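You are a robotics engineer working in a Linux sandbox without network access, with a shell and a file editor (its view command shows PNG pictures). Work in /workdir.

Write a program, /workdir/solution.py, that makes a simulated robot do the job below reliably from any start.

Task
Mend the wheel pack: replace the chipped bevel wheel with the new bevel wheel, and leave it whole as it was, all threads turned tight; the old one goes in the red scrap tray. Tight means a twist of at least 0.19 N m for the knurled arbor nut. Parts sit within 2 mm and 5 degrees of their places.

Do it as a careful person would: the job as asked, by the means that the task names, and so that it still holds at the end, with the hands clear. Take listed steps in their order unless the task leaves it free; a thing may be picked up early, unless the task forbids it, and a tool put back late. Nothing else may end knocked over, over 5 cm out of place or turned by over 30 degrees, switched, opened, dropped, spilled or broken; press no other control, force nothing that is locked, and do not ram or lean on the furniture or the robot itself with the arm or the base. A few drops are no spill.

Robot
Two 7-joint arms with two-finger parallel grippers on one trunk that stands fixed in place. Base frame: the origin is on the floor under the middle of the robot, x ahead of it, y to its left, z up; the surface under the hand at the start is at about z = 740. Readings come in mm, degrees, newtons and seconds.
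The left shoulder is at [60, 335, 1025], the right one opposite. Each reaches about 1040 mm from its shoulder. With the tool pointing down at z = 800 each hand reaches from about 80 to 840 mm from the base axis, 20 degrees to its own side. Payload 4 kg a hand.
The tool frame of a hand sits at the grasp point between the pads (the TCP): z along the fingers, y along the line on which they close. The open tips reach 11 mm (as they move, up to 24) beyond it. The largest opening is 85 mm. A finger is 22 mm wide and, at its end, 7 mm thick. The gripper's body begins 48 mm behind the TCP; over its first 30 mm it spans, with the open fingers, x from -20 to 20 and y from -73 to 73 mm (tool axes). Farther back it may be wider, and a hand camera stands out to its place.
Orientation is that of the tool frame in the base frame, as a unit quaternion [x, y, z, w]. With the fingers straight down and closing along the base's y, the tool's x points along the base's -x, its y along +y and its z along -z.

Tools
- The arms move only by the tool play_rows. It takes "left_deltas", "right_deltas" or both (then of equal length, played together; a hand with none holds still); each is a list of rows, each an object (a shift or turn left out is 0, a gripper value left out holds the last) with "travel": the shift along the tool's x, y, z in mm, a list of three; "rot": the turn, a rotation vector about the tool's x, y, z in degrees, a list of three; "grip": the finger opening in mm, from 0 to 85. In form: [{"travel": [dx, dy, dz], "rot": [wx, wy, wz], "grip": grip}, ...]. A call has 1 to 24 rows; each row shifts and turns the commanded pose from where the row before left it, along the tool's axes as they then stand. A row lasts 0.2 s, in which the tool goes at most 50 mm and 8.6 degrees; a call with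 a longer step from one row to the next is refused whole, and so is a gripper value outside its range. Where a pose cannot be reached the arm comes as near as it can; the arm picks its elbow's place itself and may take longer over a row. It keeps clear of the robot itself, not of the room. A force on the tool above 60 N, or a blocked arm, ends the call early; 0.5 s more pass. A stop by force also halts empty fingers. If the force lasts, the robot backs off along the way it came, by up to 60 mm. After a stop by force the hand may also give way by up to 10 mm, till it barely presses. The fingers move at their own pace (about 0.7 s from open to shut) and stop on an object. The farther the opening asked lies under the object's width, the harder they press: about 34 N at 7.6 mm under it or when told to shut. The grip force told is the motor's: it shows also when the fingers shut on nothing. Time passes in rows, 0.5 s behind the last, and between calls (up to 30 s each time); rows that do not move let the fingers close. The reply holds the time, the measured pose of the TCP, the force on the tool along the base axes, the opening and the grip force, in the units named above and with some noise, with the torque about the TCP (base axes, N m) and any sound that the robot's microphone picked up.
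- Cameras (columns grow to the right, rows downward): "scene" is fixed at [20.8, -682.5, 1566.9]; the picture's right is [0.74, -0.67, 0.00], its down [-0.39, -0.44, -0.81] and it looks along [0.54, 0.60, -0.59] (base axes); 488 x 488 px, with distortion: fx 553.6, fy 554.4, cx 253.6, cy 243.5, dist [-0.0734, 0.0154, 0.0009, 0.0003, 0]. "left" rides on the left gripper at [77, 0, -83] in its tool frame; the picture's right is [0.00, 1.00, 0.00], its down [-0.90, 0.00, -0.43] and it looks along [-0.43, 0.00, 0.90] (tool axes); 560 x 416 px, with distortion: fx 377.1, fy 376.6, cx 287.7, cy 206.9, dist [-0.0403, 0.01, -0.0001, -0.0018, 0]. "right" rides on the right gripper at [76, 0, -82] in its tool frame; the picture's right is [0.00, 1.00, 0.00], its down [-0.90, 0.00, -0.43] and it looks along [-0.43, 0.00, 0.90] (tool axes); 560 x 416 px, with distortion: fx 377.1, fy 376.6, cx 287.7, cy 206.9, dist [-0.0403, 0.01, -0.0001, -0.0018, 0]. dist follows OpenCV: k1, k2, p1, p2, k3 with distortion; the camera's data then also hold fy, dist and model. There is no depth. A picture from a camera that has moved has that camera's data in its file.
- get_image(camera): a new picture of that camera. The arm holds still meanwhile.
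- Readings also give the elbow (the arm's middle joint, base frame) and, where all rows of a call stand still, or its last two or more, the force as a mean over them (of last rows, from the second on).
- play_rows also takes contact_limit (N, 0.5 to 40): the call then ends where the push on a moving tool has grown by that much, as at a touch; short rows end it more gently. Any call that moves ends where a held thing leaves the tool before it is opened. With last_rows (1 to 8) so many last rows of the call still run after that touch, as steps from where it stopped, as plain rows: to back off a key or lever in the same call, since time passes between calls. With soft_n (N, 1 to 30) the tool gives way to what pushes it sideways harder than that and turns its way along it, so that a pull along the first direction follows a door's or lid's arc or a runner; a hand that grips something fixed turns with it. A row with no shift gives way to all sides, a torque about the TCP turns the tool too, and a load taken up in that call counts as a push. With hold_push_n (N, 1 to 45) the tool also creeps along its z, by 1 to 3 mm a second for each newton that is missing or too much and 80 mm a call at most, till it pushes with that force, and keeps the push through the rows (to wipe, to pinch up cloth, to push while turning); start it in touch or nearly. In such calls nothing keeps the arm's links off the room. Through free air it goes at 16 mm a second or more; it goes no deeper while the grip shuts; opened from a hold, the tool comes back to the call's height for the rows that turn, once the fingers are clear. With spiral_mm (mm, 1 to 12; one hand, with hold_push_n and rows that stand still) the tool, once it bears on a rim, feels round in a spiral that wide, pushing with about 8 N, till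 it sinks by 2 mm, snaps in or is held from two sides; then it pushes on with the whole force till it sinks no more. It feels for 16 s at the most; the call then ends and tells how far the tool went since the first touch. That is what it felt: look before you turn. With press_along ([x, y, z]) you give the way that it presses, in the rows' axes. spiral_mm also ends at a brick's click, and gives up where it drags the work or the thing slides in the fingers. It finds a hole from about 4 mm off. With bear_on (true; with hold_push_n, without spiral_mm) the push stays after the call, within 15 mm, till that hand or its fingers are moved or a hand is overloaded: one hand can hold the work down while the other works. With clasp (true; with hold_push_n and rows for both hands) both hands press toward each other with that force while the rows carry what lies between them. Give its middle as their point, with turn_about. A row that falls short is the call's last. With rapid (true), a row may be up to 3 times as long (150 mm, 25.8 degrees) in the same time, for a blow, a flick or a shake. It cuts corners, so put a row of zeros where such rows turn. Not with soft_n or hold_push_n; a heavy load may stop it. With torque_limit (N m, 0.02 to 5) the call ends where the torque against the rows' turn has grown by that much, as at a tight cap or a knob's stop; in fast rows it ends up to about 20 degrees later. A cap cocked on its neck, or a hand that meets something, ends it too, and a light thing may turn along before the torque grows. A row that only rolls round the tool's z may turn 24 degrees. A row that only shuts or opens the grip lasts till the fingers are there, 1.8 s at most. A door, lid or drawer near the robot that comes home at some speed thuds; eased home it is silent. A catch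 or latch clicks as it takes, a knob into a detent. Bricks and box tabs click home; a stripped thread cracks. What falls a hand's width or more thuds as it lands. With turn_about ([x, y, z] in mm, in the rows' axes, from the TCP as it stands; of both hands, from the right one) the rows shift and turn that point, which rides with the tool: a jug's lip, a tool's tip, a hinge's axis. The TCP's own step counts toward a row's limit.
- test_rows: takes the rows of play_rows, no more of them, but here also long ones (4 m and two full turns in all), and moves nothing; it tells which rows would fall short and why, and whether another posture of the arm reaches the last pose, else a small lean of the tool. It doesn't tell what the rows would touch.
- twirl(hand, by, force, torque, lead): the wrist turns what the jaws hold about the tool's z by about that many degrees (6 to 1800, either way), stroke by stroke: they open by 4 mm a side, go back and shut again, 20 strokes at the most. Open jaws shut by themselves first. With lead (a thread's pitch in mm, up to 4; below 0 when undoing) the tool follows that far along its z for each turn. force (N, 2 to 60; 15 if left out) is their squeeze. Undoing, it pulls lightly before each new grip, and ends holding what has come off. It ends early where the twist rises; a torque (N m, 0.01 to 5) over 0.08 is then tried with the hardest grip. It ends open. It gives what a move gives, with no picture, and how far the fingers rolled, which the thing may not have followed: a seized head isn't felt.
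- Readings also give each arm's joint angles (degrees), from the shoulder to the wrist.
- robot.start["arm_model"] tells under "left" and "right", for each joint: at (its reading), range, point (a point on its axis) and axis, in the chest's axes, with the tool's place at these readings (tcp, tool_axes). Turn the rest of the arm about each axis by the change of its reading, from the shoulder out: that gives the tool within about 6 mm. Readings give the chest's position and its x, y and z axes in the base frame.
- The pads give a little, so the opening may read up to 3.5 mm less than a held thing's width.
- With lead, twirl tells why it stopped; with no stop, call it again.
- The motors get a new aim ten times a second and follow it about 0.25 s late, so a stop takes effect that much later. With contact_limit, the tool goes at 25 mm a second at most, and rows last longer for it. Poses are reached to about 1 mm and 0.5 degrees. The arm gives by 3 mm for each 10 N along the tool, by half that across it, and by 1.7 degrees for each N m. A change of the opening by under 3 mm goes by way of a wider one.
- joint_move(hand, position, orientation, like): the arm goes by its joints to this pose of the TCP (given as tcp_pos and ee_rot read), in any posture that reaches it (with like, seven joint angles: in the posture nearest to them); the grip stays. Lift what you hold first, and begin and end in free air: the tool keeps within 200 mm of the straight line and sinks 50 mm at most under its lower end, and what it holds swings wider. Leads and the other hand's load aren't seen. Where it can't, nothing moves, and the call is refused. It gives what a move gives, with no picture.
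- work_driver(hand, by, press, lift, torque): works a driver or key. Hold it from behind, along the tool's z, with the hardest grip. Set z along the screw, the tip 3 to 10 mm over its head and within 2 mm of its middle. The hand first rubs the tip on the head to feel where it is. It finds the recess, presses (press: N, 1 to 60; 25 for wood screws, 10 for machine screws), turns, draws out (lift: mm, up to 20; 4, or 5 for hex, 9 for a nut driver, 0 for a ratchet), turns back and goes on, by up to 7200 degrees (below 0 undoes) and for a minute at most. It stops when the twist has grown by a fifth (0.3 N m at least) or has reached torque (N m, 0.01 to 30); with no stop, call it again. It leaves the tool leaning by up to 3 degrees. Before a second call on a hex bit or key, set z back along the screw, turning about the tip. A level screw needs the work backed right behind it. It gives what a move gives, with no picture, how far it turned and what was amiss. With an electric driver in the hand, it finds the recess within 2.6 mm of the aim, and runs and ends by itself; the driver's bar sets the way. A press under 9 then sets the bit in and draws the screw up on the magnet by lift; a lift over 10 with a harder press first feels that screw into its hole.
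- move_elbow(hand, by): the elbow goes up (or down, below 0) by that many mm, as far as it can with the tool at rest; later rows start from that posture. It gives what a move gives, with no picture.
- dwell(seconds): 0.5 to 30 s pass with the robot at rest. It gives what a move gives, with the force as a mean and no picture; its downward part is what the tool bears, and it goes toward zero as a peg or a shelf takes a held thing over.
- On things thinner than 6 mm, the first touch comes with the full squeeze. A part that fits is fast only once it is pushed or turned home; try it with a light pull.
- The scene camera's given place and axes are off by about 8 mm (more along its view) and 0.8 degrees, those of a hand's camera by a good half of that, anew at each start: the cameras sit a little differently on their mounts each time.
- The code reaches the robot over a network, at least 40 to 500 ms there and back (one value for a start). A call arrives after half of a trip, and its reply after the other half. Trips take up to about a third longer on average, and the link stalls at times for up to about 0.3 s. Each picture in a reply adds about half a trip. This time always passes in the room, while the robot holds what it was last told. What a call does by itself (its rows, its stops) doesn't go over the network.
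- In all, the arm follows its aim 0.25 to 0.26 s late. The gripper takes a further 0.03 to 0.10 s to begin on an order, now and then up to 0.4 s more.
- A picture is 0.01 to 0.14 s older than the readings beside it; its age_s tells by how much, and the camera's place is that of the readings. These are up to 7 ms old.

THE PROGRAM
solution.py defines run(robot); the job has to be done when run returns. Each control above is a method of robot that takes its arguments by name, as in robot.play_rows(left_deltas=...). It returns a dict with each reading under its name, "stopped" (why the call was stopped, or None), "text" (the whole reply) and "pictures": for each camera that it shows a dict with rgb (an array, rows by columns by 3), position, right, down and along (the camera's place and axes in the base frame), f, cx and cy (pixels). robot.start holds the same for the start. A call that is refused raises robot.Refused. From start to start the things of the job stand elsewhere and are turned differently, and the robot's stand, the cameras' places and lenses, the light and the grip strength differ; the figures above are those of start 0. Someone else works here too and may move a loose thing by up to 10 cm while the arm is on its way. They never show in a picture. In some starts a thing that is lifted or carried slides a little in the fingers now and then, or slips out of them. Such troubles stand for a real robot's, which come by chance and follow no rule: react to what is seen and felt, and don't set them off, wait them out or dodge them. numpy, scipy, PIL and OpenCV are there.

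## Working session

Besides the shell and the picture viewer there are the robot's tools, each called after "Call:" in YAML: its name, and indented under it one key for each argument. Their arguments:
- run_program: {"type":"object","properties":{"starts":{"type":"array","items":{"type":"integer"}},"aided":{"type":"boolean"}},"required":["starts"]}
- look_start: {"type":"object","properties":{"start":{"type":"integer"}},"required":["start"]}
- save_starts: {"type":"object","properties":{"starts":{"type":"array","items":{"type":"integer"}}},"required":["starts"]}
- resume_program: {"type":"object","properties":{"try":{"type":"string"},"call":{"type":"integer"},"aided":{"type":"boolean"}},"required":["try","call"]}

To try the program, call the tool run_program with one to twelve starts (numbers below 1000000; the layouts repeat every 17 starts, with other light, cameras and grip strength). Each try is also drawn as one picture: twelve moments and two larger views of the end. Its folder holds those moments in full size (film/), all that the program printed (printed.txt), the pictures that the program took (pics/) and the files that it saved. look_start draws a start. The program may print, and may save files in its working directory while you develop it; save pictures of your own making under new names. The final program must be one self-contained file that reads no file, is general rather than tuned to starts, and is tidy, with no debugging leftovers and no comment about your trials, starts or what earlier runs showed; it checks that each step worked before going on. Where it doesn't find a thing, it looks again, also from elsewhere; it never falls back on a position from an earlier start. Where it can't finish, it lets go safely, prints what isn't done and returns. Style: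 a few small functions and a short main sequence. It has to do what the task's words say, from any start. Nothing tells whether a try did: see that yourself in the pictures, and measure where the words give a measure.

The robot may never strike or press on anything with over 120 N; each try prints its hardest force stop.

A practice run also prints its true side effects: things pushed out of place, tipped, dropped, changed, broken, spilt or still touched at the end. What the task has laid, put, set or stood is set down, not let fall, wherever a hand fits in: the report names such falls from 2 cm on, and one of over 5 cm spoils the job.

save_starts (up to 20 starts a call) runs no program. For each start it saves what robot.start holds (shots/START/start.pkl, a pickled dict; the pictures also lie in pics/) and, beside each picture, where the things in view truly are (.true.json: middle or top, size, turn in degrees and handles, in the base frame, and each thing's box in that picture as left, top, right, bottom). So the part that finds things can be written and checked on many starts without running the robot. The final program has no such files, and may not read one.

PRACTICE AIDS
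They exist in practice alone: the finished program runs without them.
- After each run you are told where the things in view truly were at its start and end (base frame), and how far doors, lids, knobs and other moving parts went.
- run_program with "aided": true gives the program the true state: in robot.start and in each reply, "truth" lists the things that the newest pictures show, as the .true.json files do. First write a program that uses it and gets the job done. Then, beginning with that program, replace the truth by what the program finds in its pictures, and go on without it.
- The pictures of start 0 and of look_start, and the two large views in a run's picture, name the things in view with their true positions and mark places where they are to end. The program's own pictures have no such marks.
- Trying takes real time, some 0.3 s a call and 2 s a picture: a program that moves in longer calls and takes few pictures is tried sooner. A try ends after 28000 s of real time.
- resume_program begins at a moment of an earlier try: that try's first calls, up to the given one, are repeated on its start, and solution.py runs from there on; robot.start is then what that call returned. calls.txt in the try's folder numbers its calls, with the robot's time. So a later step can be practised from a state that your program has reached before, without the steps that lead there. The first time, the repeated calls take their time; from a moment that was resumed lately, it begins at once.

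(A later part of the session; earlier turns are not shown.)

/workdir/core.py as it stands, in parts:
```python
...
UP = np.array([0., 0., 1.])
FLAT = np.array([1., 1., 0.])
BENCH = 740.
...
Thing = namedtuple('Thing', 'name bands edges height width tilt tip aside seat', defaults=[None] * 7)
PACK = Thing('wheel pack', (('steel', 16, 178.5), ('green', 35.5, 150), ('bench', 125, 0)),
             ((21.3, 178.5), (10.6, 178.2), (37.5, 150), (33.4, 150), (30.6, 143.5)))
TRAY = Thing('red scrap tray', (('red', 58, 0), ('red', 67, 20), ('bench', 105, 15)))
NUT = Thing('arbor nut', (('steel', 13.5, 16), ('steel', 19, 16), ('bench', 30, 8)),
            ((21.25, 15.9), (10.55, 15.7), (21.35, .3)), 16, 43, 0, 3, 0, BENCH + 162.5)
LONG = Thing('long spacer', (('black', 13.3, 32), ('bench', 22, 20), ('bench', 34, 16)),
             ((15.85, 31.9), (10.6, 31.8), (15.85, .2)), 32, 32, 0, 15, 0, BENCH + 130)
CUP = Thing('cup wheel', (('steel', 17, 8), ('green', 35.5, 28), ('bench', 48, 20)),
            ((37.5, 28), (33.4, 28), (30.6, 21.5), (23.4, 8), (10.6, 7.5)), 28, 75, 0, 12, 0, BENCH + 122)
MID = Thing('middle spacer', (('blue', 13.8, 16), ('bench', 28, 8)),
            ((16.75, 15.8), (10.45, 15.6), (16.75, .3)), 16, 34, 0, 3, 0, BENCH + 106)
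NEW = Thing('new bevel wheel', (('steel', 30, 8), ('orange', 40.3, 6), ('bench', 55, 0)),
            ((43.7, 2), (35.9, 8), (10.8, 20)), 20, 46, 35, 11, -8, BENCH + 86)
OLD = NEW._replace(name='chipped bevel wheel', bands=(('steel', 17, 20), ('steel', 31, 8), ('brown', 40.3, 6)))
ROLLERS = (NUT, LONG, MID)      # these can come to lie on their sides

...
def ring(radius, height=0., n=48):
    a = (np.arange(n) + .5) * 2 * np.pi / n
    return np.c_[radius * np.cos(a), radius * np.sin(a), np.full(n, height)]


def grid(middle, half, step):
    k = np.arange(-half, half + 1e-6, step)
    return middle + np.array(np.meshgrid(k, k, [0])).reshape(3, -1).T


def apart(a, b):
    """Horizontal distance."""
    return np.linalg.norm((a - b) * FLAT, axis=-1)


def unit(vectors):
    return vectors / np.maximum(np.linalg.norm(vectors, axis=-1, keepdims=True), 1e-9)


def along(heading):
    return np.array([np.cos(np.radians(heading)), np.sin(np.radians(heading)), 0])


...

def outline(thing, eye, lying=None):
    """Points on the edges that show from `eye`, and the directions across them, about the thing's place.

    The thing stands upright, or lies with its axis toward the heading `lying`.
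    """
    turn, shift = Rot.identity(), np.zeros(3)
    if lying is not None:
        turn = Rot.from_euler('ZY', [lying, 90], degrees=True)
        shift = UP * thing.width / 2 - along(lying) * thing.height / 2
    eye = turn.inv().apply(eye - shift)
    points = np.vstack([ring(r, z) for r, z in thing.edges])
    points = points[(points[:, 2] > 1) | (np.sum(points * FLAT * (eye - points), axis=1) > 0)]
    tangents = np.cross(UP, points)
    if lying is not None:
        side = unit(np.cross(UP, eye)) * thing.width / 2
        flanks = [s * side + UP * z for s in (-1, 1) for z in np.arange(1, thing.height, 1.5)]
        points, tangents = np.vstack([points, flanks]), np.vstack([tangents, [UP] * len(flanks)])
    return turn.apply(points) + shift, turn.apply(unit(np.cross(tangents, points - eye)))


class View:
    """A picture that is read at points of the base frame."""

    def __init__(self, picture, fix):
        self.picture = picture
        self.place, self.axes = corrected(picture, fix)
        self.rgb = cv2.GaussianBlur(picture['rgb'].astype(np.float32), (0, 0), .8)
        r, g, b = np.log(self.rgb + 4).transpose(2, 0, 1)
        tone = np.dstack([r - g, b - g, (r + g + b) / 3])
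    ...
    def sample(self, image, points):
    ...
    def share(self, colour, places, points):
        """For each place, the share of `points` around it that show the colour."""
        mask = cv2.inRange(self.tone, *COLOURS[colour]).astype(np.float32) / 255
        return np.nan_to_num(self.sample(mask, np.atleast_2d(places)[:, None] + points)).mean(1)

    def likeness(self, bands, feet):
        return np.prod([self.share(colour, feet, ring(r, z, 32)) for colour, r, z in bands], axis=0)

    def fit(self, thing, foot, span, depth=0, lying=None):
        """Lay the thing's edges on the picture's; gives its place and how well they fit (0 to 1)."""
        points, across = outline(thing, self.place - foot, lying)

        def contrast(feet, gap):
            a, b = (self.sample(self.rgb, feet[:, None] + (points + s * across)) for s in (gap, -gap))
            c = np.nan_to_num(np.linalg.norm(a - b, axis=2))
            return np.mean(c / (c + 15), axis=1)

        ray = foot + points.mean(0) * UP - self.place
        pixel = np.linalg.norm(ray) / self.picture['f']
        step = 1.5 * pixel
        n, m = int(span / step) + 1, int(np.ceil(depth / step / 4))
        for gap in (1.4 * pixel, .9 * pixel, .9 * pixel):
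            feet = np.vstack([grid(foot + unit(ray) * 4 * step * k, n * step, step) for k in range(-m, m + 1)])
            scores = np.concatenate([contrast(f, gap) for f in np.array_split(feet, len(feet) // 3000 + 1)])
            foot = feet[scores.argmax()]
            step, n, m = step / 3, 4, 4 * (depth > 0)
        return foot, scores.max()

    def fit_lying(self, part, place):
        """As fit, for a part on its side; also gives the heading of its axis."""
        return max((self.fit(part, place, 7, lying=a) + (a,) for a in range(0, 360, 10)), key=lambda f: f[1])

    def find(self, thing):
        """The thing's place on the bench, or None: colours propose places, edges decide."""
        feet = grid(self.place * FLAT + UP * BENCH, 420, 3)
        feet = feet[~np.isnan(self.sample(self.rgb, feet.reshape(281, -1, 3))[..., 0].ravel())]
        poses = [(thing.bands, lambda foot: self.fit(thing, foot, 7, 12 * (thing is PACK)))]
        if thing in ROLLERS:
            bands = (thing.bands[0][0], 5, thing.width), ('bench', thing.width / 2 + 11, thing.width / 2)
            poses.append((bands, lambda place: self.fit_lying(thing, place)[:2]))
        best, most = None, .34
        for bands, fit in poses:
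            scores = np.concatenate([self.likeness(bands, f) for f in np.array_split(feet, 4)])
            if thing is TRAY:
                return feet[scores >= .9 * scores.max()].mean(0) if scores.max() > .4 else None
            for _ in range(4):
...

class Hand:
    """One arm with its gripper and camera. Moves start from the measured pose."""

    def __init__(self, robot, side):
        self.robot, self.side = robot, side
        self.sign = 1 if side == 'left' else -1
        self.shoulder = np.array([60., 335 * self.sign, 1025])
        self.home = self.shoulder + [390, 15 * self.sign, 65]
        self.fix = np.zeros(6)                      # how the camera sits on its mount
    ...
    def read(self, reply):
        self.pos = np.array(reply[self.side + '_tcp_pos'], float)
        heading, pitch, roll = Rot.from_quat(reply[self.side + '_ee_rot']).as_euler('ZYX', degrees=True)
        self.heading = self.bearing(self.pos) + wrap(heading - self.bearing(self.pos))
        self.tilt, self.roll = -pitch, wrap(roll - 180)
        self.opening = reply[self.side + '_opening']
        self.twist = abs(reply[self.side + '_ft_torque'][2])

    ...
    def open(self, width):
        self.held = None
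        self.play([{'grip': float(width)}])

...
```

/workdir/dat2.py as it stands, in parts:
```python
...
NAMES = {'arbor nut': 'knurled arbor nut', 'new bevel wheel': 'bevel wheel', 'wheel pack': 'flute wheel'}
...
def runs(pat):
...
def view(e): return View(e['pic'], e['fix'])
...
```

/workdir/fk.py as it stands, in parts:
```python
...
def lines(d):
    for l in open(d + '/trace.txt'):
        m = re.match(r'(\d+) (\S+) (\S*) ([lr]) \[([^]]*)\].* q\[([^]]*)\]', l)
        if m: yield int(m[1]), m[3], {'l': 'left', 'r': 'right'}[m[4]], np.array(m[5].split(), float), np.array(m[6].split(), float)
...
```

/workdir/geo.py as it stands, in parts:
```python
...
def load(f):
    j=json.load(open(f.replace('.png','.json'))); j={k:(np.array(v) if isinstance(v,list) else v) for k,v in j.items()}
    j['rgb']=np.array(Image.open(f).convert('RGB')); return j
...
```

View /workdir/view/m1.png

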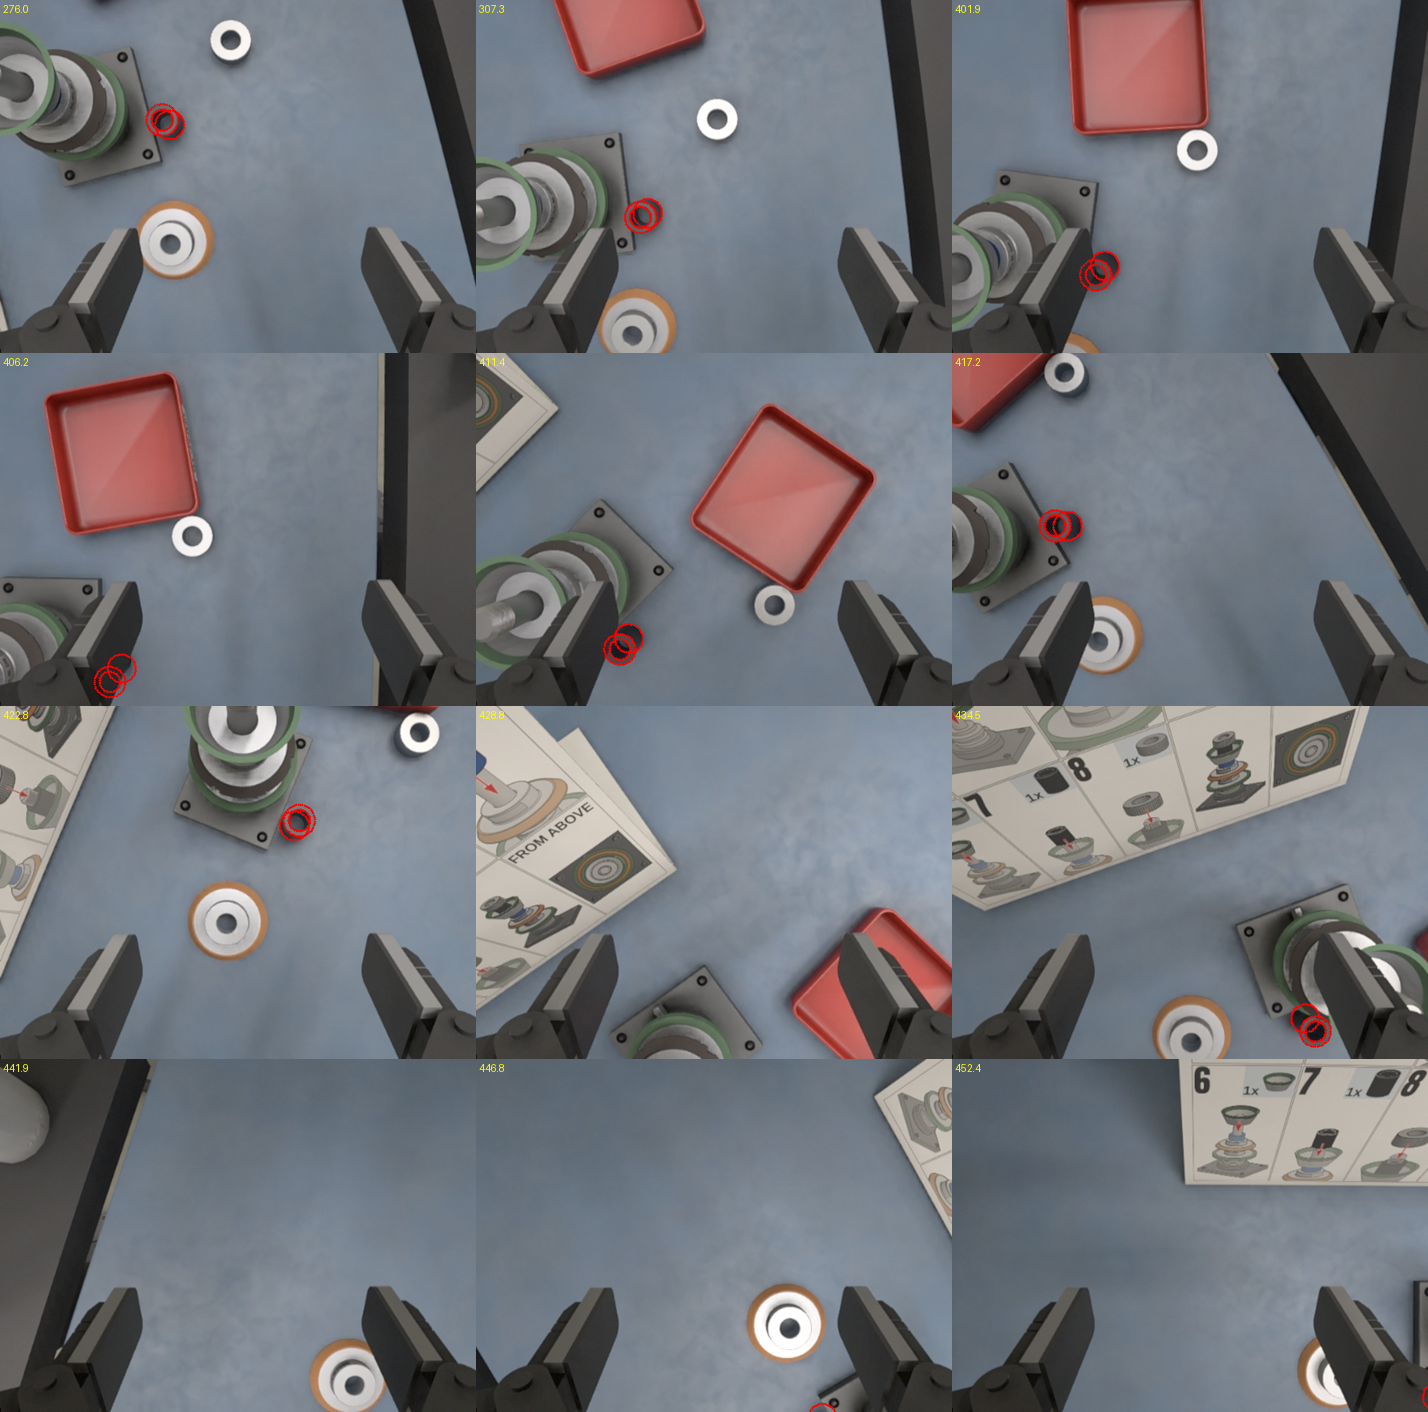

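```bash
cd /workdir && cat > t10.py <<'E'
from dat2 import *
import sys, time
def oriented(v, thing, foot, lying=None):
    points, across = outline(thing, v.place - foot, lying)
    ray = foot + points - v.place
    tang = unit(np.cross(across, ray))
    pixel = np.linalg.norm(ray.mean(0)) / v.picture['f']
    def c(d):
        a, b = (v.sample(v.rgb, (foot + points + s * d * .9 * pixel)[None]) for s in (1, -1))
        return np.nan_to_num(np.linalg.norm(a - b, axis=2))[0]
    a, t = c(across), c(tang)
    return np.mean((a - t) / (a + t + 8)), np.mean((a > 2.5 * t + 2))
out = []
pats = sys.argv[2:]
for pat in pats:
  for d, L in runs(pat):
    T = {}
    for e in L:
        T.update(e['true'])
        if not ('search' in e['tag'] or 'free_spots' in e['tag']) or 'calibrate' in e['tag']: continue
        v = view(e)
        feet = grid(v.place * FLAT + UP * BENCH, 420, 3)
        feet = feet[~np.isnan(v.sample(v.rgb, feet.reshape(281, -1, 3))[..., 0].ravel())]
        for part in (NUT, LONG, MID, CUP, NEW, OLD):
            own = [b for b in part.bands if b[0] != 'bench']
            poses = [(False, own)]
            if part in ROLLERS:
                r = min(part.width, part.height) / 2
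                poses.append((True, [(own[0][0], .35 * r, part.width / 2), (own[0][0], .8 * r, part.width / 2)]))
            R = max(x[0] for x in part.edges)
            clear = [('bench', R + 9, part.height / 2)]
            for lying, bands in poses:
                cl = [('bench', part.width / 2 + 11, part.width / 2)] if lying else clear
                sc = np.concatenate([v.likeness(bands, f) * np.sqrt(v.likeness(cl, f)) for f in np.array_split(feet, 4)])
                for k in range(4):
                    if sc.max() < .35: break
                    g = feet[sc.argmax()]; sc[apart(feet, g) < 14] = 0
                    if lying: f, q, a = v.fit_lying(part, g)
                    else: (f, q), a = v.fit(part, g, 7), None
                    o = T.get(NAMES.get(part.name, part.name))
                    lab = 0
                    if o is not None and apart(f, np.array(o['centre'])) < 9 and o['foot_top_z'][0] < 752:
                        lab = 1 if (60 < o['tilt'] < 120) == lying else 2
                    if o is not None and apart(f, np.array(o['centre'])) < 25 and lab == 0 and o['foot_top_z'][0] < 752: lab = 3
                    near = [kk for kk, oo in T.items() if 'centre' in oo and apart(f, np.array(oo['centre'])) < 40]
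                    out.append(dict(d=d, t=e['t'], part=part.name, lying=lying, k=k, f=f, q=q, qo=oriented(v, part, f, a), own=v.likeness(bands, f)[0], clear=v.likeness(cl, f)[0], lab=lab, near=near, a=a))
    print(d, len(out), flush=True)
pickle.dump(out, open(sys.argv[1], 'wb'))
E
(OMP_NUM_THREADS=1 timeout 560 python t10.py view/c1.pkl '016_*' > view/c1.txt 2>&1 &) ; time OMP_NUM_THREADS=1 timeout 560 python t10.py view/c2.pkl '014_*' '015_*'; cat view/c1.txt
```

```text
runs/014_start10 141
runs/014_start14 281
runs/014_start15 396
runs/014_start19 640
runs/014_start22 851
runs/014_start3 991
runs/016_start11 169
runs/016_start15 345
runs/016_start19 446
runs/016_start22 582
runs/016_start30 928
real	9m20.018s
user	8m32.995s
sys	0m30.961s
```

```bash
cd /workdir && sed -i "s/    print(d, len(out), flush=True)/    print(d, len(out), flush=True); pickle.dump(out, open(sys.argv[1], 'wb'))/" t10.py && mkdir -p old && cp core.py old/core_016.py && cp dat2.py t10.py old/ && cd old && cp core_016.py core.py && ln -sfn ../runs runs && ln -sfn ../view view && (OMP_NUM_THREADS=1 nohup python t10.py view/c1.pkl '016_*' '015_*' > view/c1.txt 2>&1 &) ; (OMP_NUM_THREADS=1 nohup python t10.py view/c2.pkl '014_start30' '014_start19' '014_start22' '014_start1[045]' '014_start[38]' > view/c2.txt 2>&1 &); sleep 570; cat view/c1.txt view/c2.txt
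```

```text
runs/016_start11 169
runs/016_start15 345
runs/016_start19 446
runs/016_start22 582
runs/016_start30 928
runs/016_start4 1124
runs/015_start11 1188
runs/015_start15 1255
runs/015_start19 1321
runs/015_start22 1385
runs/015_start30 1452
runs/015_start4 1518
runs/014_start30 218
runs/014_start19 462
runs/014_start22 673
runs/014_start10 814
runs/014_start14 954
runs/014_start15 1069
runs/014_start3 1209
runs/014_start8 1361
```

```bash
cd /workdir && cat > t11.py <<'E'
import pickle, numpy as np
np.set_printoptions(suppress=True, precision=2, linewidth=200)
C = pickle.load(open('view/c1.pkl','rb')) + pickle.load(open('view/c2.pkl','rb'))
def m(c): return max(c['qo'][0],0) * c['own'] * min(1, c['clear'] / .6)
for part in sorted({c['part'] for c in C}):
    for lying in (False, True):
        S = [c for c in C if c['part'] == part and c['lying'] == lying]
        if not S: continue
        best = {}
        for c in S:
            if c['lab'] == 1:
                k = (c['d'], c['t'])
                if k not in best or m(c) > m(best[k]): best[k] = c
        P = sorted(best.values(), key=m); N = sorted([c for c in S if c['lab'] == 0], key=m, reverse=True); W = sorted([c for c in S if c['lab'] == 2], key=m, reverse=True)
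        print('==', part, 'lying' if lying else 'upright', len(P), len(N), 'pos', np.percentile([m(c) for c in P], [0, 5, 25, 50]) if P else None, 'wrongpose', [round(float(m(c)), 2) for c in W[:3]])
        for tag, X in (('+', P[:4]), ('-', N[:4])):
            for c in X: print('  ', tag, c['d'][5:], c['t'], c['f'][:2].round(), 'm %.2f q %.2f qo %.2f %.2f own %.2f clear %.2f' % (m(c), c['q'], *c['qo'], c['own'], c['clear']), c['near'][:2])
E
python t11.py
```

```text
== arbor nut upright 72 561 pos [0.33 0.68 0.81 0.83] wrongpose []
   + 014_start15 319.8 [405. -62.] m 0.33 q 0.72 qo 0.62 0.81 own 0.54 clear 0.69 ['knurled arbor nut']
   + 015_start4 220.6 [588. -52.] m 0.37 q 0.55 qo 0.44 0.70 own 0.83 clear 0.62 ['knurled arbor nut']
   + 014_start10 402.6 [454. 168.] m 0.38 q 0.63 qo 0.45 0.63 own 0.84 clear 0.73 ['knurled arbor nut']
   + 016_start30 384.1 [399. -90.] m 0.64 q 0.79 qo 0.73 0.87 own 0.88 clear 0.75 ['knurled arbor nut']
   - 014_start10 368.3 [529. 233.] m 0.38 q 0.70 qo 0.64 0.85 own 1.00 clear 0.36 ['cup wheel']
   - 014_start22 391.3 [ 448. -127.] m 0.38 q 0.71 qo 0.68 0.92 own 1.00 clear 0.33 ['cup wheel']
   - 014_start22 377.1 [ 447. -127.] m 0.37 q 0.68 qo 0.65 0.87 own 1.00 clear 0.34 ['cup wheel']
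   - 014_start8 406.9 [462. 252.] m 0.36 q 0.68 qo 0.63 0.87 own 1.00 clear 0.35 ['cup wheel']
== arbor nut lying 0 479 pos None wrongpose [0.31, 0.31, 0.31]
   - 015_start19 83.2 [ 751. -155.] m 0.51 q 0.70 qo 0.51 0.73 own 1.00 clear 0.61 []
   - 016_start19 84.7 [ 751. -155.] m 0.50 q 0.70 qo 0.50 0.73 own 1.00 clear 0.61 []
   - 015_start15 72.5 [ 794. -158.] m 0.50 q 0.76 qo 0.54 0.76 own 1.00 clear 0.56 []
   - 016_start15 71.4 [ 789. -158.] m 0.46 q 0.72 qo 0.48 0.71 own 1.00 clear 0.58 []
== chipped bevel wheel upright 0 3 pos None wrongpose []
   - 016_start4 474.9 [252. 101.] m 0.03 q 0.21 qo 0.12 0.18 own 0.91 clear 0.19 []
   - 016_start4 474.9 [253.  81.] m 0.03 q 0.22 qo 0.11 0.19 own 0.89 clear 0.19 []
   - 016_start4 474.9 [253.  76.] m 0.02 q 0.23 qo 0.08 0.21 own 0.75 clear 0.19 []
== cup wheel upright 25 0 pos [0.17 0.5  0.61 0.72] wrongpose []
   + 014_start10 327.6 [532. 238.] m 0.17 q 0.49 qo 0.38 0.54 own 0.47 clear 0.56 ['cup wheel']
   + 014_start14 337.8 [396.  28.] m 0.50 q 0.70 qo 0.67 0.85 own 0.75 clear 0.74 ['cup wheel']
   + 014_start3 398.8 [346.  79.] m 0.52 q 0.71 qo 0.66 0.84 own 0.78 clear 0.71 ['cup wheel']
   + 014_start30 407.9 [327.  38.] m 0.55 q 0.72 qo 0.70 0.87 own 0.78 clear 0.75 ['cup wheel']
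== long spacer upright 52 591 pos [0.16 0.41 0.59 0.62] wrongpose [0.23, 0.23, 0.21]
   + 014_start8 356.9 [406. 167.] m 0.16 q 0.38 qo 0.24 0.41 own 1.00 clear 0.41 ['long spacer']
   + 014_start22 478.9 [504. -32.] m 0.30 q 0.55 qo 0.58 0.91 own 0.51 clear 1.00 ['long spacer']
   + 016_start30 401.9 [481.  55.] m 0.40 q 0.45 qo 0.40 0.61 own 1.00 clear 0.66 ['long spacer']
   + 016_start30 434.5 [483.  53.] m 0.42 q 0.67 qo 0.60 0.80 own 1.00 clear 0.42 ['long spacer']
   - 015_start15 72.5 [508. -34.] m 0.21 q 0.44 qo 0.24 0.37 own 0.88 clear 0.61 []
   - 016_start30 434.5 [598.  82.] m 0.21 q 0.39 qo 0.22 0.35 own 1.00 clear 0.56 []
   - 016_start15 71.4 [508. -33.] m 0.20 q 0.43 qo 0.24 0.41 own 0.83 clear 0.62 []
   - 014_start10 439.3 [554.  27.] m 0.19 q 0.39 qo 0.19 0.31 own 1.00 clear 0.62 []
== long spacer lying 14 609 pos [0.46 0.47 0.49 0.52] wrongpose [0.33, 0.31, 0.31]
   + 016_start19 325.7 [578. 180.] m 0.46 q 0.65 qo 0.46 0.68 own 1.00 clear 0.68 ['long spacer']
   + 014_start30 534.1 [365. -26.] m 0.47 q 0.67 qo 0.47 0.71 own 1.00 clear 1.00 ['long spacer']
   + 014_start19 331.5 [445. 243.] m 0.49 q 0.61 qo 0.49 0.71 own 1.00 clear 1.00 ['long spacer']
   + 014_start30 523.6 [365. -25.] m 0.49 q 0.70 qo 0.49 0.73 own 1.00 clear 1.00 ['long spacer']
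   - 014_start30 341.6 [583. -71.] m 0.34 q 0.60 qo 0.47 0.72 own 0.73 clear 0.69 []
   - 014_start10 439.3 [562.  28.] m 0.34 q 0.50 qo 0.36 0.61 own 1.00 clear 0.56 []
   - 014_start14 61.0 [ 558. -407.] m 0.33 q 0.55 qo 0.34 0.54 own 1.00 clear 0.59 []
   - 014_start22 394.9 [ 615. -175.] m 0.33 q 0.50 qo 0.35 0.55 own 1.00 clear 0.56 []
== middle spacer upright 22 4 pos [0.26 0.7  0.72 0.74] wrongpose []
   + 014_start22 391.3 [ 448. -242.] m 0.26 q 0.54 qo 0.41 0.62 own 0.63 clear 0.77 ['middle spacer']
   + 014_start30 341.6 [405. 227.] m 0.70 q 0.71 qo 0.70 0.99 own 1.00 clear 1.00 ['middle spacer']
   + 016_start15 365.3 [426. 238.] m 0.71 q 0.73 qo 0.71 0.97 own 1.00 clear 1.00 ['middle spacer']
   + 014_start30 364.6 [404. 228.] m 0.71 q 0.72 qo 0.71 0.99 own 1.00 clear 1.00 ['middle spacer']
   - 014_start15 373.4 [382. 129.] m 0.07 q 0.25 qo 0.13 0.14 own 1.00 clear 0.33 ['middle spacer']
   - 014_start15 373.4 [405. 174.] m 0.07 q 0.23 qo 0.12 0.15 own 1.00 clear 0.33 []
   - 014_start15 373.4 [361. 116.] m 0.06 q 0.28 qo 0.13 0.18 own 0.83 clear 0.34 []
   - 014_start15 373.4 [406. 195.] m 0.03 q 0.29 qo 0.07 0.09 own 0.67 clear 0.34 []
== middle spacer lying 0 7 pos None wrongpose [0.06, 0.04, 0.03]
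   - 014_start15 373.4 [403. 142.] m 0.29 q 0.51 qo 0.39 0.60 own 1.00 clear 0.46 ['middle spacer']
   - 014_start15 373.4 [359. 112.] m 0.21 q 0.53 qo 0.34 0.60 own 1.00 clear 0.38 []
   - 014_start15 373.4 [408. 192.] m 0.20 q 0.55 qo 0.33 0.60 own 1.00 clear 0.37 []
   - 014_start10 402.6 [619.   4.] m 0.12 q 0.72 qo 0.36 0.54 own 1.00 clear 0.21 []
== new bevel wheel upright 72 0 pos [0.28 0.34 0.67 0.83] wrongpose []
   + 016_start30 307.3 [509. 179.] m 0.28 q 0.67 qo 0.65 0.82 own 0.60 clear 0.44 ['bevel wheel']
   + 015_start30 226.8 [509. 179.] m 0.30 q 0.67 qo 0.67 0.83 own 0.56 clear 0.48 ['bevel wheel']
   + 016_start30 441.9 [510. 182.] m 0.31 q 0.73 qo 0.69 0.84 own 0.60 clear 0.45 ['bevel wheel']
   + 014_start19 44.6 [632. 207.] m 0.34 q 0.66 qo 0.65 0.81 own 0.52 clear 0.62 ['bevel wheel']
```

```bash
cd /workdir && grep -H "left the tool" runs/*/trace.txt | sed 's/trace.txt//; s/ F\[.*row \([0-9]*\).*/ row \1/' | cut -c1-200; grep -H -i "left the tool\|slip" runs/01[0-3]*/printed.txt | cut -c1-220 | head -20; grep -H "thud" runs/*/trace.txt | sed 's/trace.txt//; s/ F\[.*//' | cut -c1-160
```

```text
runs/014_start19/:102 238.2 lay_on_bench:arbor l [404.9 167.  781. ] row 10
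runs/014_start30/:180 359.9 take_from_bench:new l [506.9 182.9 939.4] row 8
runs/014_start30/:274 494.8 take_from_bench:long l [394.2 -41.9 942. ] row 7
runs/016_start19/:126 300.7 take_from_bench:long l [532.6 167.7 991. ] row 8
runs/012_start13/printed.txt:!! l 239.3 [516.  185.  928.2] h-130 t34.9 F [-0.4 -0.7  2.1] Tz 0.03 30.8 0.0   ['stopped in row 7 (left hand): the held thing left the tool; the commanded pose is now the measured one'] 
runs/012_start13/printed.txt:LOST l 239.3 [516.  185.  928.2] h-130 t34.9 F [-0.4 -0.7  2.1] Tz 0.03 30.8 0.0   ['stopped in row 7 (left hand): the held thing left the tool; the commanded pose is now the measured one'] |
runs/012_start13/printed.txt:stopped in row 7 (left hand): the held thing left the tool; the commanded pose is now the measured one
runs/014_start19/:137 309.4 lay_on_bench:long l [485.2 237.6 989.1]
runs/015_start11/:95 215.6 lay_on_bench:arbor r [416.6 -56.8 990.5]
runs/015_start15/:97 205.6 lay_on_bench:arbor l [420.5  -8.4 991.7]
runs/015_start19/:95 238.3 lay_on_bench:arbor l [519.6  68.7 990.1]
runs/015_start22/:96 211.1 lay_on_bench:arbor r [ 611.2 -132.   991.2]
runs/015_start30/:98 220.8 lay_on_bench:arbor l [477.8   7.7 991. ]
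runs/015_start4/:95 212.7 lay_on_bench:arbor r [648.3 -45.  989.6]
runs/016_start11/:108 239.3 lay_on_bench:long r [416.4  29.9 990.5]
runs/016_start15/:111 228.0 lay_on_bench:long l [407.6  79.6 991. ]
runs/016_start15/:153 301.8 lay_on_bench:middle l [483.9 233.2 988. ]
runs/016_start19/:113 276.6 lay_on_bench:long l [533.6 165.1 989.5]
runs/016_start19/:126 300.7 take_from_bench:long l [532.6 167.7 991. ]
runs/016_start22/:113 243.4 lay_on_bench:long r [574.8 -85.4 990.5]
runs/016_start22/:175 360.2 lay_on_bench:middle r [ 558.4 -173.1  989.3]
runs/016_start30/:124 270.5 lay_on_bench:long l [447.5  77.2 990.8]
runs/016_start30/:143 307.3 take_from_bench:long/search:long l [398.1  52.  982.7]
runs/016_start30/:178 371.0 take_from_bench:long/search:long l [400.2  21.9 983.9]
runs/016_start4/:111 242.7 lay_on_bench:long r [520.2 -54.3 990.7]
runs/016_start4/:155 326.9 lay_on_bench:middle r [555.1 -64.1 988.6]
```

```bash
cd /workdir && python - <<'E'
s = open('core.py').read()
def rep(a, b, n=1):
    global s
    assert s.count(a) == n, (s.count(a), a)
    s = s.replace(a, b)
def between(a, b, new):
    global s
    i, j = s.index(a), s.index(b); assert i < j
    s = s[:i] + new + s[j:]

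rep("NUT = Thing('arbor nut', (('steel', 13.5, 16), ('steel', 19, 16), ('bench', 30, 8)),", "NUT = Thing('arbor nut', (('steel', 13.5, 16), ('steel', 19, 16), ('bench', 35.5, 36)),")
rep("(('black', 13.3, 32), ('bench', 22, 20), ('bench', 34, 16))", "(('black', 13.3, 32), ('bench', 25, 16))")
rep("(('blue', 13.8, 16), ('bench', 28, 8))", "(('blue', 13.8, 16), ('bench', 26, 8))")
rep("bands=(('steel', 17, 20), ('steel', 31, 8), ('brown', 40.3, 6)))\nROLLERS = (NUT, LONG, MID)      # these can come to lie on their sides",
    "bands=(('steel', 17, 20), ('steel', 31, 8), ('brown', 40.3, 6)))\nSPACERS = (LONG, MID)           # these can come to lie on their sides")
between("def outline(", "class View:", '''def outline(thing, eye, lying=None):
    """Points on the edges that show from `eye`, about the thing's place, and the directions across and along them.

    The thing stands upright, or lies with its axis toward the heading `lying`.
    """
    turn, shift = Rot.identity(), np.zeros(3)
    if lying is not None:
        turn = Rot.from_euler('ZY', [lying, 90], degrees=True)
        shift = UP * thing.width / 2 - along(lying) * thing.height / 2
    eye = turn.inv().apply(eye - shift)
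    points = np.vstack([ring(r, z) for r, z in thing.edges])
    points = points[(points[:, 2] > 1) | (np.sum(points * FLAT * (eye - points), axis=1) > 0)]
    tangents = np.cross(UP, points)
    if lying is not None:
        side = unit(np.cross(UP, eye)) * thing.width / 2
        flanks = [s * side + UP * z for s in (-1, 1) for z in np.arange(1, thing.height, 1.5)]
        points, tangents = np.vstack([points, flanks]), np.vstack([tangents, [UP] * len(flanks)])
    across = unit(np.cross(tangents, points - eye))
    return turn.apply(points) + shift, turn.apply(across), turn.apply(unit(np.cross(across, points - eye)))


''')
between("    def likeness(", "class Hand:", '''    def likeness(self, bands, feet):
        """How well the colours match at each foot (0 to 1); neighbours may hide some of the bench."""
        shares = [self.share(colour, feet, ring(r, z, 32)) / (.6 if colour == 'bench' else 1) for colour, r, z in bands]
        return np.minimum(shares, 1).prod(0)

    def contrast(self, feet, points, offsets):
        a, b = (self.sample(self.rgb, feet[:, None] + (points + s * offsets)) for s in (1, -1))
        return np.nan_to_num(np.linalg.norm(a - b, axis=2))

    def fit(self, thing, foot, span, depth=0, lying=None):
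        """Lay the thing's edges on the picture's; gives its place and how well they fit (up to 1)."""
        points, across, lengthwise = outline(thing, self.place - foot, lying)
        ray = foot + points.mean(0) * UP - self.place
        pixel = np.linalg.norm(ray) / self.picture['f']
        step = 1.5 * pixel
        n, m = int(span / step) + 1, int(np.ceil(depth / step / 4))
        for gap in (1.4 * pixel, .9 * pixel, .9 * pixel):
            feet = np.vstack([grid(foot + unit(ray) * 4 * step * k, n * step, step) for k in range(-m, m + 1)])
            batches = (self.contrast(f, points, gap * across) for f in np.array_split(feet, len(feet) // 3000 + 1))
            foot = feet[np.concatenate([np.mean(c / (c + 15), axis=1) for c in batches]).argmax()]
            step, n, m = step / 3, 4, 4 * (depth > 0)
        a, b = (self.contrast(foot[None], points, gap * way) for way in (across, lengthwise))
        return foot, np.mean((a - b) / (a + b + 8))

    def fit_lying(self, part, place):
        """As fit, for a part on its side; also gives the heading of its axis."""
        return max((self.fit(part, place, 7, lying=a) + (a,) for a in range(0, 360, 10)), key=lambda f: f[1])

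    def best_match(self, bands, fit=None):
        """The place on the bench that matches best, or None: colours propose places, edges decide."""
        feet = grid(self.place * FLAT + UP * BENCH, 420, 3)
        feet = feet[~np.isnan(self.sample(self.rgb, feet.reshape(281, -1, 3))[..., 0].ravel())]
        scores = np.concatenate([self.likeness(bands, f) for f in np.array_split(feet, 4)])
        if fit is None:
            return feet[scores >= .9 * scores.max()].mean(0) if scores.max() > .4 else None
        sharp = scores + self.likeness_of_gap(bands, feet)
        best, most = None, .38
        for _ in range(6):
            guess = feet[scores.argmax()]
            if scores.max() > most:
                foot, quality = fit(guess)
                merit = quality * self.likeness(bands, foot)[0]
                if merit > most:
                    best, most = foot * FLAT + UP * BENCH, merit
            scores[apart(feet, guess) < 12] = 0
        return best

    def find(self, thing):
        """The thing's place on the bench, or None."""
        if thing is TRAY:
            return self.best_match(thing.bands)
        place = self.best_match(thing.bands, lambda foot: self.fit(thing, foot, 7, 12 * (thing is PACK)))
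        if place is None and thing in SPACERS:
            colour, radius = thing.bands[0][0], thing.width / 2
            bands = (colour, thing.height / 6, radius), (colour, thing.height * .4, radius), ('bench', radius + 11, radius)
            place = self.best_match(bands, lambda foot: self.fit_lying(thing, foot)[:2])
        return place

    def confirm(self, part, foot):
        """The part's exact foot if it stands within a few mm of `foot`, else None."""
        exact, quality = self.fit(part, foot, 7)
        own = [band for band in part.bands if band[0] != 'bench']
        return exact if quality > .33 and self.likeness(own, exact)[0] > .3 else None


''')
open('core.py', 'w').write(s)
E
```

```text
(no output)
```

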